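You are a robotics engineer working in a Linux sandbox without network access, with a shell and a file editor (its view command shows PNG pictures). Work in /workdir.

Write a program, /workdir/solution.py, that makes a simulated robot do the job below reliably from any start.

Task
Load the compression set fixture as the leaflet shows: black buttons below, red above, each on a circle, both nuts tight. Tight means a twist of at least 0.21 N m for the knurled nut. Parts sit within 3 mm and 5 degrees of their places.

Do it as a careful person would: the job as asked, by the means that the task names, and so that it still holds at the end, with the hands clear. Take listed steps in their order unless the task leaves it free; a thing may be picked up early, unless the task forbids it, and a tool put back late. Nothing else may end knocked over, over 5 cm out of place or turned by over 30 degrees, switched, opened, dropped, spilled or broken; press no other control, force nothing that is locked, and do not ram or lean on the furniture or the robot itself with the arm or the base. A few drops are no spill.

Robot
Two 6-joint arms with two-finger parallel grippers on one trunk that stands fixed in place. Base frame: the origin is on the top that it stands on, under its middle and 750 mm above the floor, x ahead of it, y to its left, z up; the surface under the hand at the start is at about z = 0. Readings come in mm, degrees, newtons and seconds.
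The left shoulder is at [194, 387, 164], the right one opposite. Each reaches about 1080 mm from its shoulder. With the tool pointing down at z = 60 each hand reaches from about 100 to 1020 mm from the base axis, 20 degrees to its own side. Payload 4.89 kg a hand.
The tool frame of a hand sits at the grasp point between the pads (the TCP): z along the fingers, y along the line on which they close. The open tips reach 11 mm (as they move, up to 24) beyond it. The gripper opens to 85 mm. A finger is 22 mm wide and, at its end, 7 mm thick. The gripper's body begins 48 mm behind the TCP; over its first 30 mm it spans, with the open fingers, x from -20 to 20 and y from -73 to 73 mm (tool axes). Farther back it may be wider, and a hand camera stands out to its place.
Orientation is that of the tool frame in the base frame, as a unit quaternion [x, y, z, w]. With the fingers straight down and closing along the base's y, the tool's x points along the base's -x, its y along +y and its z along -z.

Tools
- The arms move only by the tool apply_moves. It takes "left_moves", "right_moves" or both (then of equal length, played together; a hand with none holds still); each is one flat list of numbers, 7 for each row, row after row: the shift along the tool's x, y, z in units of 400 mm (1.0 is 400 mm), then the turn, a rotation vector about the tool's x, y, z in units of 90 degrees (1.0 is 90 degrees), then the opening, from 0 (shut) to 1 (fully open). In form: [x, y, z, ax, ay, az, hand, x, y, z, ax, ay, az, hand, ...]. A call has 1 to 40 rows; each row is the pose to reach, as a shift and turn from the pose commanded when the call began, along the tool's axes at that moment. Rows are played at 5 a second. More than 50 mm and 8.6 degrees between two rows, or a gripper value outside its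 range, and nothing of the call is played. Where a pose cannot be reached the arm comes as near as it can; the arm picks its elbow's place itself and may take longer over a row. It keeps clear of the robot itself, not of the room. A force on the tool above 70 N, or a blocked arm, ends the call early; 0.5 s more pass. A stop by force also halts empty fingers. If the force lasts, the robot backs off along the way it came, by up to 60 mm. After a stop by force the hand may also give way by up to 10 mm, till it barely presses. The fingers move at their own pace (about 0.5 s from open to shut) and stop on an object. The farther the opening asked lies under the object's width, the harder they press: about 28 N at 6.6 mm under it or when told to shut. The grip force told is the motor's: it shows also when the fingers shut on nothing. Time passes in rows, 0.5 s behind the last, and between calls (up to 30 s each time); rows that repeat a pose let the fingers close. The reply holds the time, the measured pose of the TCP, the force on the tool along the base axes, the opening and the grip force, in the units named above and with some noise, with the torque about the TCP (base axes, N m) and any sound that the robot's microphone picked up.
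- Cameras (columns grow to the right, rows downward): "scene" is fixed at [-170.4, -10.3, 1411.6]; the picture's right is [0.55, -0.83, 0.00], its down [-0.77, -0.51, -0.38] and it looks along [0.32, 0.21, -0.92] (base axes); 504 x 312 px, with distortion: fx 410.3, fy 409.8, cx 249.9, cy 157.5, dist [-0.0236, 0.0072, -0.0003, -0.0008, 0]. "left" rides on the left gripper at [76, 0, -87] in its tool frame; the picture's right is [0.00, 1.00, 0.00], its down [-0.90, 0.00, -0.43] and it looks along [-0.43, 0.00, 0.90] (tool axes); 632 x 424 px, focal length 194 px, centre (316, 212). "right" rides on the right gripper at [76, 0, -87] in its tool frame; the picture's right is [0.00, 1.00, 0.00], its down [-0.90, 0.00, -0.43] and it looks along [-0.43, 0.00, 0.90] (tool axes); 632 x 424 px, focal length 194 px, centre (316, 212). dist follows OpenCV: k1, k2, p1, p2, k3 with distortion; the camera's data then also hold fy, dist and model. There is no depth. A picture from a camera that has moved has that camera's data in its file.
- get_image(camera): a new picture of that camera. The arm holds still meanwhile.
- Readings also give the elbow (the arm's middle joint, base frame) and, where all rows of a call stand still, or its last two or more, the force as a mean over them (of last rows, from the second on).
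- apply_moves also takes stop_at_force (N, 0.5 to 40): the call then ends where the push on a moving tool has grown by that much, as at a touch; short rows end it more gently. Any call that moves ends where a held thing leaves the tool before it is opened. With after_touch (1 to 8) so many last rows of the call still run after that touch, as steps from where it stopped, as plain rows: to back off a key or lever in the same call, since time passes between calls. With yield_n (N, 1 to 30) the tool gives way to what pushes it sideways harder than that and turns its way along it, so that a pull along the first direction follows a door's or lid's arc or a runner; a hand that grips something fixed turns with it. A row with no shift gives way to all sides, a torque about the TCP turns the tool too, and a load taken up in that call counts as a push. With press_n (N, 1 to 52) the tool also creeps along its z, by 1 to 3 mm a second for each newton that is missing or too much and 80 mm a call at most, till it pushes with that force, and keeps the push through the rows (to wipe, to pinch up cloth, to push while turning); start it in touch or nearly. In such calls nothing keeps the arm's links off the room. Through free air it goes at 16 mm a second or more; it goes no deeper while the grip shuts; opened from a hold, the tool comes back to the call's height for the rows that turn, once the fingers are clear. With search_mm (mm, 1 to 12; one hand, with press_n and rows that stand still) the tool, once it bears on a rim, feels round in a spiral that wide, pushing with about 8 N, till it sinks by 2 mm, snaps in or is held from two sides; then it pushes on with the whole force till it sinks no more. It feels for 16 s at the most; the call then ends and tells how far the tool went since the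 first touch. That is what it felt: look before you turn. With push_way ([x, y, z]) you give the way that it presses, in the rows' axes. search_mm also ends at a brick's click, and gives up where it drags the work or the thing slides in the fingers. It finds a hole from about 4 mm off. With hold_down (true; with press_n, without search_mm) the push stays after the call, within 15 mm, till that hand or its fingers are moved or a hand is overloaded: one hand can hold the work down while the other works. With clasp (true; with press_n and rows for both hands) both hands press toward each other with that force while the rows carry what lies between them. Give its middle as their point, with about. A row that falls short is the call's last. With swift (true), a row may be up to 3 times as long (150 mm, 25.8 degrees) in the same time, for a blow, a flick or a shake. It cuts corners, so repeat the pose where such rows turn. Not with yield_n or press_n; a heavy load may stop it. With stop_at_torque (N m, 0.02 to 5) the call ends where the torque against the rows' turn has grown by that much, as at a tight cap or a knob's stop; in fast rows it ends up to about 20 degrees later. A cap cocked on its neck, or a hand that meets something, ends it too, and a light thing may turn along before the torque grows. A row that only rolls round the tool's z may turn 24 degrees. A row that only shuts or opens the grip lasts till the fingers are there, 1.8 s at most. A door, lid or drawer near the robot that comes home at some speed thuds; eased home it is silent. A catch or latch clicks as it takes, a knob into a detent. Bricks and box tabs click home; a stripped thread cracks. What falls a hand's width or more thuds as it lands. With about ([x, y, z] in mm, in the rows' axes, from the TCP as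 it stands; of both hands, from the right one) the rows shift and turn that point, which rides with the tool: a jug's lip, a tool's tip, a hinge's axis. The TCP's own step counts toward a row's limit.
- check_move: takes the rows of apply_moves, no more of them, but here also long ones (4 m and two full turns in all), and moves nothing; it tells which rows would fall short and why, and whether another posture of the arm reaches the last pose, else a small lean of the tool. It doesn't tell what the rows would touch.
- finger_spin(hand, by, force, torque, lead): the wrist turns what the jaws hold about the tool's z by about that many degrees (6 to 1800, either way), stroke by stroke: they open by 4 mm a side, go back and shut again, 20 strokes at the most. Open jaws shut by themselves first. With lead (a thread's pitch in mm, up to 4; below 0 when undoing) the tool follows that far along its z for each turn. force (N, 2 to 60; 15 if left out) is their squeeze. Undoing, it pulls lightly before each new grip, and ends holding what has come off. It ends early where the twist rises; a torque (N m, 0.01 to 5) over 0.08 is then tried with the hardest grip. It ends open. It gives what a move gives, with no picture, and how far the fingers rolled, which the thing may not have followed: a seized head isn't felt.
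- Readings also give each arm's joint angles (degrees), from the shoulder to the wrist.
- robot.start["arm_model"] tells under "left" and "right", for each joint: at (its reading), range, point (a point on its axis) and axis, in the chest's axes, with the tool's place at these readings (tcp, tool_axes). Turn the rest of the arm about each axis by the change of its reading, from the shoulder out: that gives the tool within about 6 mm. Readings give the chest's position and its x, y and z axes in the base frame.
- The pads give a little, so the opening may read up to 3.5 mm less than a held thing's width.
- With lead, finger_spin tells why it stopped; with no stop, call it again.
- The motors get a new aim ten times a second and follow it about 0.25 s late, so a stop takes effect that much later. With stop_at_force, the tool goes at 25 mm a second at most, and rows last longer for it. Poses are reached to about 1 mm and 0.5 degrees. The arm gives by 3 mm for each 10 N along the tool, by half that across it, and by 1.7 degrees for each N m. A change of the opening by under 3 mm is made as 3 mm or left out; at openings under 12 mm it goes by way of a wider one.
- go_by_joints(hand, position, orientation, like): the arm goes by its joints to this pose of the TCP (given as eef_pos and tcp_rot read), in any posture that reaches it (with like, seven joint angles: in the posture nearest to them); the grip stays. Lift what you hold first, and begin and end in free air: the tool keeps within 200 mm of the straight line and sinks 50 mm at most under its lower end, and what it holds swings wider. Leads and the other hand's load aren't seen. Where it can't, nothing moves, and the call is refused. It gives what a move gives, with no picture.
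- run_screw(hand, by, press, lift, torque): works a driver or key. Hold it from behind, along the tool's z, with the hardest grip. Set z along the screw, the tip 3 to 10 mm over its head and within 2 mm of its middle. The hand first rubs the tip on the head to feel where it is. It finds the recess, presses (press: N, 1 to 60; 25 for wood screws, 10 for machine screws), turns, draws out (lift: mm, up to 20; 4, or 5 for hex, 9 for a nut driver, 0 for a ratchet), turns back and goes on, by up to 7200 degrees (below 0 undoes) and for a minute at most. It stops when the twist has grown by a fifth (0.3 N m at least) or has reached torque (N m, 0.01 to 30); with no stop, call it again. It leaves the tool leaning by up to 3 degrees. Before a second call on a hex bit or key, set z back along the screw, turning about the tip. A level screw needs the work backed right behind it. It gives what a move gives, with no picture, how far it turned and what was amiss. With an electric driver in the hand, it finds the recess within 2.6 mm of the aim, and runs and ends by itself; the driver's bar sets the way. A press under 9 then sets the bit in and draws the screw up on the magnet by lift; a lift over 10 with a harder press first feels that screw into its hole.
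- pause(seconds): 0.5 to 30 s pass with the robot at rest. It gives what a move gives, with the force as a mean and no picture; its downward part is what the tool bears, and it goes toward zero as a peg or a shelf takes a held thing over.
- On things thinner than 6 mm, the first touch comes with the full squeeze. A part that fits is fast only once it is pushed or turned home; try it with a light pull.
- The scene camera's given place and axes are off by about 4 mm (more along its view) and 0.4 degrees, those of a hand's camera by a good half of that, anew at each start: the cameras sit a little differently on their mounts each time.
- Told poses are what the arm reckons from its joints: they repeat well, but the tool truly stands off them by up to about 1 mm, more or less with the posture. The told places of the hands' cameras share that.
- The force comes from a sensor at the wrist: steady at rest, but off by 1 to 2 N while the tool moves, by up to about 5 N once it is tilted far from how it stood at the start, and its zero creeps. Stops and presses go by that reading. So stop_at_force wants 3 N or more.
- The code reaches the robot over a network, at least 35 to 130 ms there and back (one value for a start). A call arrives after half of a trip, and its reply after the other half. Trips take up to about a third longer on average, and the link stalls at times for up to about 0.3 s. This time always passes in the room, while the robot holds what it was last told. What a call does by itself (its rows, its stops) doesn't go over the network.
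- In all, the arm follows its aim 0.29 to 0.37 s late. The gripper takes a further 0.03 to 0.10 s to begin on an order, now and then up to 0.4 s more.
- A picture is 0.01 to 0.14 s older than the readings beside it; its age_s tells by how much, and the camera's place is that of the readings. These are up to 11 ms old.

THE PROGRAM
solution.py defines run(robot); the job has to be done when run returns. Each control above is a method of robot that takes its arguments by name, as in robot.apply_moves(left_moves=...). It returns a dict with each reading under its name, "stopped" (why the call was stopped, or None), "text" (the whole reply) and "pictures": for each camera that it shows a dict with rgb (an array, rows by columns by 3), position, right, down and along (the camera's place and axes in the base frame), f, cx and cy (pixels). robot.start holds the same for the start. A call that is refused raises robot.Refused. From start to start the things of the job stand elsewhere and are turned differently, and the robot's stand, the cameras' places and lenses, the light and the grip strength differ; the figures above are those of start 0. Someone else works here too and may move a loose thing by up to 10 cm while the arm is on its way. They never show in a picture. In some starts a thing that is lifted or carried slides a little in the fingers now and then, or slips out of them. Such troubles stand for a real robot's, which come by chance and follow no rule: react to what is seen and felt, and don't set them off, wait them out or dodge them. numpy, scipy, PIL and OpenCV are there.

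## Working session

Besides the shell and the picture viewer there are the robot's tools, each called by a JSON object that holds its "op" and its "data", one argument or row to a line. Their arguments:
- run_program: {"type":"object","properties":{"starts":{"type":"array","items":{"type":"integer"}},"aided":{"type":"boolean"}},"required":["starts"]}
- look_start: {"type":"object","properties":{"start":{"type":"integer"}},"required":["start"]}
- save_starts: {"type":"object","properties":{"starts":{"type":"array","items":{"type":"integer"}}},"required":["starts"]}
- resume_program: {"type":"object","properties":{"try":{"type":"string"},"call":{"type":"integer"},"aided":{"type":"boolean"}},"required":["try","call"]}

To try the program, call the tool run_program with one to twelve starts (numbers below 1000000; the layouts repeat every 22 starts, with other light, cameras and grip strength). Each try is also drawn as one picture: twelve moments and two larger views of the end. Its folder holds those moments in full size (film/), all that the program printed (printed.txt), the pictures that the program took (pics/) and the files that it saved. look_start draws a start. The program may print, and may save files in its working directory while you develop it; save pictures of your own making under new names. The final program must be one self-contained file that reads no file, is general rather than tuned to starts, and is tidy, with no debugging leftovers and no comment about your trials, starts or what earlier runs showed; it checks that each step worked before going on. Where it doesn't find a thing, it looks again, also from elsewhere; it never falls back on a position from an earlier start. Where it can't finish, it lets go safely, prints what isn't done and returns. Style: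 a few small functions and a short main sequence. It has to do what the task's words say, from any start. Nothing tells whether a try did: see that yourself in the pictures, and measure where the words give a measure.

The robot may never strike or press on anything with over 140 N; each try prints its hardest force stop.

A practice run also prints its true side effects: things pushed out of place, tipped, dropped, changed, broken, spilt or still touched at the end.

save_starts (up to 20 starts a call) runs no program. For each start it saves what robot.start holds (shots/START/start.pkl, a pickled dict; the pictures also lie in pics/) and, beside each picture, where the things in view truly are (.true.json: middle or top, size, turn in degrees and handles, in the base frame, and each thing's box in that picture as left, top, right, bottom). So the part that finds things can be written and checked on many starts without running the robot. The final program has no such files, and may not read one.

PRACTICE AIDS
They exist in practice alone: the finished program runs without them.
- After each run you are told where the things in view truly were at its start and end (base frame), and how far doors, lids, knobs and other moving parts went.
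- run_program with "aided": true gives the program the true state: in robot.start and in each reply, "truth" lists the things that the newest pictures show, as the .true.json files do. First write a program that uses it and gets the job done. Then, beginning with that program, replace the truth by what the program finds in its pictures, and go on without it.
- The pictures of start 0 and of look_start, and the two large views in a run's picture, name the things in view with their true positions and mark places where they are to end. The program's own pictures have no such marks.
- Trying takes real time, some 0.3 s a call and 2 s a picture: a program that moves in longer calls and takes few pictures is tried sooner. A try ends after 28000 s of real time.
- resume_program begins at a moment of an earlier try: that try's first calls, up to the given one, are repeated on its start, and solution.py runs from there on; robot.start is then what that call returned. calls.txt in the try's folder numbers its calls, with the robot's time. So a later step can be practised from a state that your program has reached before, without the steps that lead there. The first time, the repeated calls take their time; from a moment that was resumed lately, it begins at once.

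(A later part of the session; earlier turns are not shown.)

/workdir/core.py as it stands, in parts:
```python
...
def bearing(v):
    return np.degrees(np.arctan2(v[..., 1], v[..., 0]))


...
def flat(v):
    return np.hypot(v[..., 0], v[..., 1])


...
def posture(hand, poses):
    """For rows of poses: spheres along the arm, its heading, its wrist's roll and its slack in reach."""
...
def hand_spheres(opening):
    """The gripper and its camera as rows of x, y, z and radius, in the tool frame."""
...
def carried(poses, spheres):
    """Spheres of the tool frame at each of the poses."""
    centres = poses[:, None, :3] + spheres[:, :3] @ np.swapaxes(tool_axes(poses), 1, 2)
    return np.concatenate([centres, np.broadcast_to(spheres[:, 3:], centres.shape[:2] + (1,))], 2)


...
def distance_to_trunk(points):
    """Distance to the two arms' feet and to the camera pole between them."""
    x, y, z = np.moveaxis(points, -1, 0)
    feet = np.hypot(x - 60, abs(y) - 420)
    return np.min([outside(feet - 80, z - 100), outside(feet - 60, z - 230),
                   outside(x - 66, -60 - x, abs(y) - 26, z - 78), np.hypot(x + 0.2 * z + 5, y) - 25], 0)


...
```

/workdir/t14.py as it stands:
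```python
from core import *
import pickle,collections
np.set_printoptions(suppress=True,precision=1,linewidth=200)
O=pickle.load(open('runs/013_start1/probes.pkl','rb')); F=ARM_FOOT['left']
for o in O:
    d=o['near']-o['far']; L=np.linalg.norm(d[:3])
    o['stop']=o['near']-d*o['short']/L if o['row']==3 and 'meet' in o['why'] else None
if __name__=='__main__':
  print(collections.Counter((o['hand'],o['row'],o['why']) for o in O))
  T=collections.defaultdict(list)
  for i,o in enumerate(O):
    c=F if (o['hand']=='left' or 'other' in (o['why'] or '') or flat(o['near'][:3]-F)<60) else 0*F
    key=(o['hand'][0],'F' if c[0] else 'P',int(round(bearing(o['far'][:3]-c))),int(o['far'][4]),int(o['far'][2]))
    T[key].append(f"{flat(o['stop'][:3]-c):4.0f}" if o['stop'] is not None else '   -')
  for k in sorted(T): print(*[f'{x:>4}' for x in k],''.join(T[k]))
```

```bash
cd /workdir && python3 - <<'E'
from t14 import *
for o in O:
    if o['hand']=='right' and abs(bearing(o['far'][:3]-F)-10)<1 and o['far'][4]==0 and int(o['far'][3]) in (0,120,150): print(o['far'],o['text'][28:200])
E
grep -n "check" runs/012_start1/log.txt | sed -n '22,42p' | cut -c1-170; cat runs/012_start1/calls.txt | sed -n 100,106p | cut -c1-200
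```

```text
[261.9 455.6  25.   -0.    0.    0. ]  row 3 (row 3: the arm would meet the robot's body; short by 148.0 mm and 0.0 degrees; no clear posture reaches the last pose from here)
[261.9 455.6  25.  120.    0.    0. ]  row 3 (row 3: the arm would meet the robot's body; short by 148.0 mm and 0.0 degrees; no clear posture reaches the last pose from here)
[261.9 455.6  25.  150.    0.    0. ]  row 3 (row 3: the arm would meet the robot's body; short by 148.0 mm and 0.0 degrees; no clear posture reaches the last pose from here)
[261.9 455.6  60.   -0.    0.    0. ]  row 3 (row 3: the arm would meet the other arm; short by 143.0 mm and 0.0 degrees; no clear posture reaches the last pose from here)
[261.9 455.6  60.  120.    0.    0. ]  row 3 (row 3: the arm would meet the robot's body; short by 143.0 mm and 0.0 degrees; no clear posture reaches the last pose from here)
[261.9 455.6  60.  150.    0.    0. ]  row 3 (row 3: the arm would meet the robot's body; short by 143.0 mm and 0.0 degrees; no clear posture reaches the last pose from here)
[261.9 455.6  95.   -0.    0.    0. ]  row 3 (row 3: the arm would meet the other arm; short by 142.0 mm and 0.0 degrees; no clear posture reaches the last pose from here)
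[261.9 455.6  95.  120.    0.    0. ]  row 3 (row 3: the arm would meet the robot's body; short by 142.0 mm and 0.0 degrees; no clear posture reaches the last pose from here)
[261.9 455.6  95.  150.    0.    0. ]  row 3 (row 3: the arm would meet the robot's body; short by 142.0 mm and 0.0 degrees; no clear posture reaches the last pose from here)
[261.9 455.6 130.   -0.    0.    0. ]  row 3 (row 3: the arm would meet the robot's body; short by 145.0 mm and 0.0 degrees; no clear posture reaches the last pose from here)
[261.9 455.6 130.  120.    0.    0. ]  row 3 (row 3: the arm would meet the robot's body; short by 145.0 mm and 0.0 degrees; no clear posture reaches the last pose from here)
[261.9 455.6 130.  150.    0.    0. ]  row 3 (row 3: the arm would meet the robot's body; short by 148.0 mm and 0.0 degrees; no clear posture reaches the last pose from here)
[261.9 455.6 170.   -0.    0.    0. ]  row 2, 3 (row 2: joint 3 at its end (1 is at the shoulder); short by 10.0 mm and 3.0 degrees; no clear posture reaches the last pose from here)
[261.9 455.6 170.  120.    0.    0. ]  row 2, 3 (row 2: joint 3 at its end (1 is at the shoulder); short by 10.0 mm and 2.0 degrees; no clear posture reaches the last pose from here)
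[261.9 455.6 170.  150.    0.    0. ]  row 2, 3 (row 2: joint 3 at its end (1 is at the shoulder); short by 9.0 mm and 3.0 degrees; no clear posture reaches the last pose from here)
104:      #104 check right hand would fal (row 33: the arm would meet the other arm; short by 20.0 mm and 0.0 degrees; no clear post
105:      #105 check right hand would fal (row 35: the arm would meet the other arm; short by 26.0 mm and 0.0 degrees; no clear post
106:      #106 check right hand would fal (row 21: the arm would meet the other arm; short by 20.0 mm and 8.0 degrees; no clear post
107:      #107 check right hand would fal (row 30: the arm would meet the other arm; short by 18.0 mm and 0.0 degrees; no clear post
108:      #108 check right hand would fal (row 33: the arm would meet the other arm; short by 24.0 mm and 0.0 degrees; no clear post
109:      #109 check right hand would fal (row 25: the arm would meet the other arm; short by 6.0 mm and 3.0 degrees; no clear postu
110:      #110 check right hand would fal (row 34: the arm would meet the other arm; short by 20.0 mm and 0.0 degrees; no clear post
111:      #111 check right hand would fal (row 35: the arm would meet the other arm; short by 25.0 mm and 0.0 degrees; no clear post
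112:      #112 check right hand would fal (row 27: the arm would meet the other arm; short by 4.0 mm and 2.0 degrees; no clear postu
113:      #113 check right hand would fal (row 34: the arm would meet the other arm; short by 16.0 mm and 0.0 degrees; no clear post
114:      #114 check right hand would fal (row 35: the arm would meet the other arm; short by 15.0 mm and 0.0 degrees; no clear post
115:      #115 check right hand would fal (row 19: the arm would meet the other arm; short by 19.0 mm and 6.0 degrees; no clear post
116:      #116 check right hand would fal (row 28: the arm would meet the other arm; short by 20.0 mm and 0.0 degrees; no clear post
117:      #117 check right hand would fal (row 31: the arm would meet the other arm; short by 26.0 mm and 0.0 degrees; no clear post
118:      #118 check right hand would fal (row 29: the arm would meet the other arm; short by 3.0 mm and 2.0 degrees; no clear postu
275:      #198 check right hand would fal (row 15: the arm would meet the other arm; short by 18.0 mm and 0.0 degrees; another postu
276:      #199 check right hand would fal (row 19: the arm would meet the other arm; short by 18.0 mm and 0.0 degrees; another postu
277:      #200 check right hand would fal (row 20: the arm would meet the other arm; short by 18.0 mm and 0.0 degrees; another postu
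278:      #201 check right hand would fal (row 16: the arm would meet the other arm; short by 10.0 mm and 0.0 degrees; no clear post
279:      #202 check right hand would fal (row 20: the arm would meet the other arm; short by 10.0 mm and 0.0 degrees; no clear post
280:      #203 check right hand would fal (row 21: the arm would meet the other arm; short by 10.0 mm and 0.0 degrees; no clear post
100 117.0 s apply_moves
101 118.7 s apply_moves
102 120.1 s apply_moves
103 120.2 s check_move
104 120.3 s check_move
105 120.3 s check_move
106 120.4 s check_move
```

```bash
cd /workdir; python3 - <<'E'
from t14 import *
H=hand_spheres(85)
def gaps(p):
    links,hd,roll,slack=posture('left',p[None]); links=links[0]; hand=carried(p[None],H)[0]
    def d(a,b): return (np.linalg.norm(a[:,None,:3]-b[None,:,:3],axis=2)-a[:,None,3]-b[None,:,3]).min()
    up,fore,wr=links[:7],links[7:15],links[15:]
    return dict(h_up=d(hand,up),h_tr=(distance_to_trunk(hand[:,:3])-hand[:,3]).min(),h_fo=d(hand,fore),w_up=d(wr,up),w_tr=(distance_to_trunk(wr[:,:3])-55).min(),k_tr=(distance_to_trunk(fore[:,:3])-50).min(),slack=slack[0])
for o in O:
    if o['hand']=='left' and o['stop'] is not None and o['far'][4] in(0,24) and int(o['far'][2]) in (15,75,135,210) and int(o['far'][3]) in (-125,-65,-5,25,85,115):
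        g=gaps(o['stop']); print(o['stop'][2:5].round(),f"r{flat(o['stop'][:3]-F):.0f}",' '.join(f'{k} {v:4.0f}' for k,v in g.items()))
E
```

```text
[  15. -125.    0.] r259 h_up  115 h_tr  116 h_fo   80 w_up   25 w_tr   69 k_tr   17 slack   -7
[  15. -125.   24.] r321 h_up  146 h_tr  161 h_fo   69 w_up   24 w_tr   84 k_tr   29 slack   -8
[ 15. -65.   0.] r259 h_up  105 h_tr  111 h_fo   80 w_up   25 w_tr   69 k_tr   17 slack   -7
[ 15. -65.  24.] r207 h_up  107 h_tr   70 h_fo   49 w_up   24 w_tr   72 k_tr   20 slack   -7
[15. -5.  0.] r259 h_up   79 h_tr   68 h_fo   80 w_up   25 w_tr   69 k_tr   17 slack   -7
[15. -5. 24.] r145 h_up   34 h_tr   14 h_fo   65 w_up   23 w_tr   64 k_tr   13 slack   -8
[15. 25. 24.] r169 h_up   12 h_tr   36 h_fo   76 w_up   43 w_tr   81 k_tr   36 slack   13
[15. 85.  0.] r259 h_up  100 h_tr  105 h_fo   80 w_up   25 w_tr   69 k_tr   17 slack   -7
[15. 85. 24.] r213 h_up   14 h_tr   64 h_fo   87 w_up   25 w_tr   66 k_tr   15 slack   -6
[ 15. 115.   0.] r259 h_up  105 h_tr  111 h_fo   80 w_up   25 w_tr   69 k_tr   17 slack   -7
[ 15. 115.  24.] r285 h_up   89 h_tr  124 h_fo   94 w_up   25 w_tr   70 k_tr   19 slack   -6
[  75. -125.    0.] r197 h_up   41 h_tr   59 h_fo   80 w_up   30 w_tr   64 k_tr   37 slack   -1
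[  75. -125.   24.] r291 h_up  133 h_tr  135 h_fo   69 w_up   23 w_tr   66 k_tr   14 slack   -8
[ 75. -65.   0.] r208 h_up   28 h_tr   64 h_fo   80 w_up   34 w_tr   68 k_tr   37 slack    4
[ 75. -65.  24.] r153 h_up   38 h_tr   18 h_fo   51 w_up   27 w_tr   62 k_tr   25 slack   -4
[75. -5.  0.] r196 h_up   14 h_tr   25 h_fo   80 w_up   30 w_tr   64 k_tr   37 slack   -1
[75. -5. 24.] r141 h_up   30 h_tr   15 h_fo   64 w_up   63 w_tr   93 k_tr   59 slack   35
[75. 25. 24.] r165 h_up    9 h_tr   43 h_fo   76 w_up   80 w_tr  109 k_tr   76 slack   54
[75. 85.  0.] r201 h_up   13 h_tr   50 h_fo   80 w_up   32 w_tr   65 k_tr   37 slack    1
[75. 85. 24.] r209 h_up    9 h_tr   60 h_fo   87 w_up   66 w_tr   96 k_tr   62 slack   39
[ 75. 115.   0.] r209 h_up   29 h_tr   65 h_fo   80 w_up   35 w_tr   68 k_tr   37 slack    4
[ 75. 115.  24.] r255 h_up   30 h_tr   99 h_fo   93 w_up   49 w_tr   81 k_tr   45 slack   21
[ 135. -125.    0.] r204 h_up   65 h_tr   82 h_fo   80 w_up   85 w_tr  115 k_tr   97 slack   60
[ 135. -125.   24.] r208 h_up   67 h_tr   68 h_fo   71 w_up   28 w_tr   62 k_tr   41 slack   -3
[135. -65.   0.] r211 h_up   32 h_tr   83 h_fo   80 w_up   87 w_tr  116 k_tr   97 slack   62
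[135. -65.  24.] r150 h_up   36 h_tr   35 h_fo   51 w_up   76 w_tr  106 k_tr   84 slack   50
[135.  -5.   0.] r204 h_up   38 h_tr   32 h_fo   80 w_up   85 w_tr  115 k_tr   97 slack   60
[135.  -5.  24.] r150 h_up   29 h_tr   29 h_fo   66 w_up  115 w_tr  143 k_tr  119 slack   94
[135.  25.  24.] r154 h_up   31 h_tr   36 h_fo   75 w_up  119 w_tr  147 k_tr  124 slack   98
[135.  85.   0.] r204 h_up   35 h_tr   70 h_fo   80 w_up   85 w_tr  115 k_tr   97 slack   60
[135.  85.  24.] r219 h_up   29 h_tr   90 h_fo   88 w_up  117 w_tr  145 k_tr  122 slack   96
[135. 115.   0.] r211 h_up   32 h_tr   83 h_fo   80 w_up   87 w_tr  116 k_tr   97 slack   62
[135. 115.  24.] r259 h_up   31 h_tr  118 h_fo   93 w_up   99 w_tr  127 k_tr  103 slack   75
[ 210. -125.    0.] r204 h_up   82 h_tr   87 h_fo   80 w_up  144 w_tr  183 k_tr  149 slack  133
[ 210. -125.   24.] r168 h_up   59 h_tr   42 h_fo   76 w_up   99 w_tr  128 k_tr   98 slack   75
[210. -65.   0.] r204 h_up   48 h_tr   80 h_fo   80 w_up  144 w_tr  183 k_tr  149 slack  133
[210. -65.  24.] r135 h_up   54 h_tr   22 h_fo   52 w_up  133 w_tr  169 k_tr  151 slack  118
[210.  -5.   0.] r204 h_up   59 h_tr   67 h_fo   80 w_up  144 w_tr  183 k_tr  149 slack  133
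[210.  -5.  24.] r132 h_up   25 h_tr   63 h_fo   62 w_up  160 w_tr  200 k_tr  184 slack  154
[210.  25.  24.] r147 h_up   27 h_tr   61 h_fo   75 w_up  168 w_tr  208 k_tr  151 slack  164
[210.  85.   0.] r204 h_up   60 h_tr   73 h_fo   80 w_up  144 w_tr  183 k_tr  149 slack  133
[210.  85.  24.] r209 h_up   25 h_tr   80 h_fo   87 w_up  166 w_tr  206 k_tr  101 slack  162
[210. 115.   0.] r204 h_up   48 h_tr   80 h_fo   80 w_up  144 w_tr  183 k_tr  149 slack  133
[210. 115.  24.] r237 h_up   28 h_tr  103 h_fo   92 w_up  151 w_tr  190 k_tr   60 slack  142
```

```bash
cd /workdir && cat build.sh && wc -l src/*.py && ls runs | tail -20
```

```text
#!/bin/sh
# ./build.sh dev  -> with logging harness;  ./build.sh -> final
cd /workdir; cat src/a_vision.py src/b_motion.py src/c_arm.py src/d_job.py > core.py
cp core.py solution.py; [ "$1" = dev ] && cat src/z_dev.py >> solution.py
python3 -c "import solution" && wc -l solution.py
  334 src/a_vision.py
  117 src/b_motion.py
   77 src/c_arm.py
  514 src/d_job.py
   72 src/z_dev.py
 1114 total
006_start15
006_start16
006_start17
006_start18
006_start19
006_start20
006_start21
007_start0
008_start0
009_start0
009_start10
009_start16
009_start2
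009_start21
009_start5
010_start21
011_start21
012_start0
012_start1
013_start1
```

```bash
cd /workdir && cat src/b_motion.py src/c_arm.py
```

```text
# ---------------------------------------------------------------- the arms' geometry

# A pose is the TCP's x, y, z and the tool's yaw, pitch and roll away from pointing straight down.
DOWN = np.diag([-1.0, 1.0, -1.0])
ARM_FOOT = {"left": np.array([60.0, 420.0, 0.0]), "right": np.array([60.0, -420.0, 0.0])}
INWARD = {"left": -1, "right": 1}
SHOULDER, UPPER_ARM, FOREARM, ARM_OFFSET, WRIST_LINK, WRIST_TO_TCP = 164, 425, 392, 134, 100, 242
FULLY_OPEN, JAW_PLAY, PAD_HALF_WIDTH = 85.0, 11.0, 11.0
YAW = np.eye(6)[3]


def tool_axes(poses):
    return Rotation.from_euler("ZYX", poses[..., 3:], degrees=True).as_matrix() @ DOWN


def shifted(pose, shift):
    return np.r_[pose[:3] + shift, pose[3:]]


def backed_off(pose, distance):
    return shifted(pose, -distance * tool_axes(pose)[:, 2])


def fingertip(opening):
    """How far the fingers reach beyond the TCP; they swing on links 57 mm long."""
    return np.sqrt(57.15 ** 2 - (opening / 2 - 5.9) ** 2) - 32.95


def posture(hand, poses):
    """For rows of poses: spheres along the arm, its heading, its wrist's roll and its slack in reach."""
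    axes = tool_axes(poses)
    wrist = poses[:, :3] - WRIST_TO_TCP * axes[:, :, 2]
    out = wrist - ARM_FOOT[hand]
    heading = bearing(out) - INWARD[hand] * np.degrees(np.arcsin(np.minimum(ARM_OFFSET / flat(out), 1)))
    ahead, left = direction(heading), direction(heading + 90)
    link = np.cross(axes[:, :, 2], left)
    link /= np.linalg.norm(link, axis=1, keepdims=True)
    roll = np.degrees(np.arctan2(np.sum(link * axes[:, :, 1], 1), -np.sum(link * axes[:, :, 0], 1)))
    aside, root = INWARD[hand] * ARM_OFFSET * left, ARM_FOOT[hand] + SHOULDER * UP
    knuckle = wrist - WRIST_LINK * link - aside
    span = np.linalg.norm(knuckle - root, axis=1)
    rise = np.arctan2(knuckle[:, 2] - SHOULDER, np.sum((knuckle - root) * ahead, 1)) + np.arccos(
        np.clip((UPPER_ARM ** 2 + span ** 2 - FOREARM ** 2) / (2 * UPPER_ARM * span), -1, 1))
    elbow = root + UPPER_ARM * (np.cos(rise)[:, None] * ahead + np.sin(rise)[:, None] * UP)
    links = [(root + aside, elbow + aside, 62, 7), (elbow, knuckle, 50, 8), (knuckle + aside, wrist, 55, 3)]
    spheres = np.concatenate([np.insert(np.linspace(a, b, n, axis=1), 3, r, 2) for a, b, r, n in links], 1)
    return spheres, heading, -roll, np.minimum(span - 160, UPPER_ARM + FOREARM - 6 - span)


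def unwound(hand, pose):
    """The same pose with the yaw that the wrist's limited roll gives it."""
    _, heading, roll, _ = posture(hand, pose[None])
    return np.r_[pose[:3], heading + roll + wrap(pose[3] - heading - roll), pose[4:]]


def pose_of(hand, position, axes):
    return unwound(hand, np.r_[position, Rotation.from_matrix(axes @ DOWN).as_euler("ZYX", degrees=True)])


def hand_spheres(opening):
    """The gripper and its camera as rows of x, y, z and radius, in the tool frame."""
    tip, half = fingertip(opening), opening / 2
    finger = [(x, half + 4, tip - z, 4) for x in (-7, 0, 7) for z in (4, 12, 20, 28)]
    finger += [(0, half + 14, tip - 42, 15), (0, half / 2 + 30, -48, 18), (0, half / 5 + 45, -66, 21), (0, 15, -70, 22)]
    body = [(0, 0, -100, 42), (0, 0, -140, 45), (0, 0, -190, 45), (45, 0, -120, 28), (80, 0, -95, 32)]
    return np.vstack([finger, np.array(finger) * [1, -1, 1, 1], body])


def carried(poses, spheres):
    """Spheres of the tool frame at each of the poses."""
    centres = poses[:, None, :3] + spheres[:, :3] @ np.swapaxes(tool_axes(poses), 1, 2)
    return np.concatenate([centres, np.broadcast_to(spheres[:, 3:], centres.shape[:2] + (1,))], 2)


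def straight(start, goal, step=42.0):
    change = goal - start
    count = np.ceil(max(np.linalg.norm(change[:3]) / step, np.linalg.norm(change[3:]) / 7, 1))
    return np.linspace(start, goal, int(count) + 1)[1:]


def arc(hand, start, goal):
    """A path that bends round the arm's own foot."""
    def polar(pose):
        return np.r_[bearing(pose[:3] - ARM_FOOT[hand]), flat(pose[:3] - ARM_FOOT[hand]), pose[2:]]

    a, b = polar(start), polar(goal)
    length = np.linalg.norm((b - a)[:3] * [np.radians(max(a[1], b[1])), 1, 1])
    steps = np.linspace(a, b, int(np.ceil(max(length / 42, np.linalg.norm((b - a)[3:]) / 7, 1))) + 1)[1:]
    return np.c_[(ARM_FOOT[hand] + steps[:, 1:2] * direction(steps[:, 0]))[:, :2], steps[:, 2:]]


# ---------------------------------------------------------------- obstacles

def outside(*gaps):
    """Distance to a body, from the gaps to its faces."""
    return np.linalg.norm(np.maximum(gaps, 0), axis=0) + np.minimum(np.max(gaps, 0), 0)


def distance_to(thing, points):
    along, across, up = np.moveaxis((points - thing.foot) @ turn(thing.yaw * UP), -1, 0)
    if thing.kind == "leaflet":
        sin, cos = np.sin(np.radians(LEAFLET_SLOPE)), np.cos(np.radians(LEAFLET_SLOPE))
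        slope = np.max([up * cos - along * sin, along - LEAFLET_DEPTH, up - LEAFLET_HEIGHT], 0)
        return outside(slope, abs(across) - LEAFLET_WIDTH / 2) - 8
    if thing.kind in LENGTH:
        return outside(abs(along) - LENGTH[thing.kind] / 2, abs(across) - WIDTH[thing.kind] / 2, up - HEIGHT[thing.kind])
    return outside(np.hypot(along, across) - WIDTH[thing.kind] / 2, up - HEIGHT[thing.kind])


def distance_to_trunk(points):
    """Distance to the two arms' feet and to the camera pole between them."""
    x, y, z = np.moveaxis(points, -1, 0)
    feet = np.hypot(x - 60, abs(y) - 420)
    return np.min([outside(feet - 80, z - 100), outside(feet - 60, z - 230),
                   outside(x - 66, -60 - x, abs(y) - 26, z - 78), np.hypot(x + 0.2 * z + 5, y) - 25], 0)


# ---------------------------------------------------------------- moving an arm

class Trouble(Exception):
    """A step that did not work."""


class Arm:
    """One arm with its latest readings, its camera and what it holds."""

    def __init__(self, robot, hand):
        self.robot, self.hand = robot, hand
        self.opening, self.mount, self.parked = FULLY_OPEN, np.zeros(6), False
        self.held = self.held_foot = self.held_axes = None
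        self.read(robot.start)

    def read(self, reply):
        self.axes = Rotation.from_quat(reply[f"{self.hand}_tcp_rot"]).as_matrix()
        self.pose = pose_of(self.hand, reply[f"{self.hand}_eef_pos"], self.axes)
        self.gap = reply[f"{self.hand}_opening"]
        return reply

    def rows(self, path):
        turns = Rotation.from_matrix(self.axes.T @ tool_axes(path)).as_rotvec(degrees=True)
        for before, this in zip(turns, turns[1:]):
            if np.linalg.norm(this - before) > 180:
                this -= 360 * this / np.linalg.norm(this)
        shifts = (path[:, :3] - self.pose[:3]) @ self.axes
        rows = np.c_[shifts / 400, turns / 90, np.full(len(path), self.opening / FULLY_OPEN)]
        return {f"{self.hand}_moves": rows.ravel().tolist()}

    def play(self, path, rest=2, **options):
        """Follows the path and rests at its end; tells whether it was stopped on the way."""
        path = np.vstack([path] + [path[-1]] * rest)
        for piece in np.array_split(path, -(-len(path) // 24)):
            stopped = self.read(self.robot.apply_moves(**self.rows(piece), **options))["stopped"]
            if self.held and not -5 < self.gap - WIDTH[self.held.kind] < 2:
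                kind, self.held = self.held.kind, None
                raise Trouble(f"a {kind} did not stay in the hand")
            if stopped:
                return True
        return False

    def go(self, goal, step=42.0, **options):
        return self.play(straight(self.pose, goal, step), **options)

    def can_follow(self, path):
        """Asks the robot whether it reaches every pose without meeting itself."""
        some = path[np.unique(np.linspace(0, len(path) - 1, 40).round().astype(int))]
        try:
            return "fall short" not in self.robot.check_move(**self.rows(some))["text"]
        except self.robot.Refused:
            return False

    def look(self):
        picture = self.robot.get_image(camera=self.hand)["pictures"][self.hand]
        return View(picture, self.pose[:3], self.gap, self.mount)

    def grip(self, part):
        """Shuts the jaws on the part and notes where in the hand it lies; the jaws centre it."""
        self.held, self.opening = part, WIDTH[part.kind] - 8
        self.play(self.pose[None], rest=3)
        self.held_foot = (part.foot - self.pose[:3]) @ self.axes * [1, 0, 1]
        self.held_axes = self.axes.T @ turn(part.yaw * UP)

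    def release(self):
        self.held, self.opening = None, min(self.gap + JAW_PLAY, FULLY_OPEN)
        self.play(self.pose[None], rest=3)

    def spheres(self):
        if self.held is None:
            return hand_spheres(self.opening)
        length, width = (size.get(self.held.kind, WIDTH[self.held.kind]) for size in (LENGTH, WIDTH))
        body = np.stack(np.meshgrid(np.linspace(4 - length / 2, length / 2 - 4, int(length // 12)),
                                    [4 - width / 2, 0, width / 2 - 4], [4]), -1).reshape(-1, 3)
        return np.vstack([hand_spheres(self.gap), np.insert(self.held_foot + body @ self.held_axes.T, 3, 4, 1)])
```

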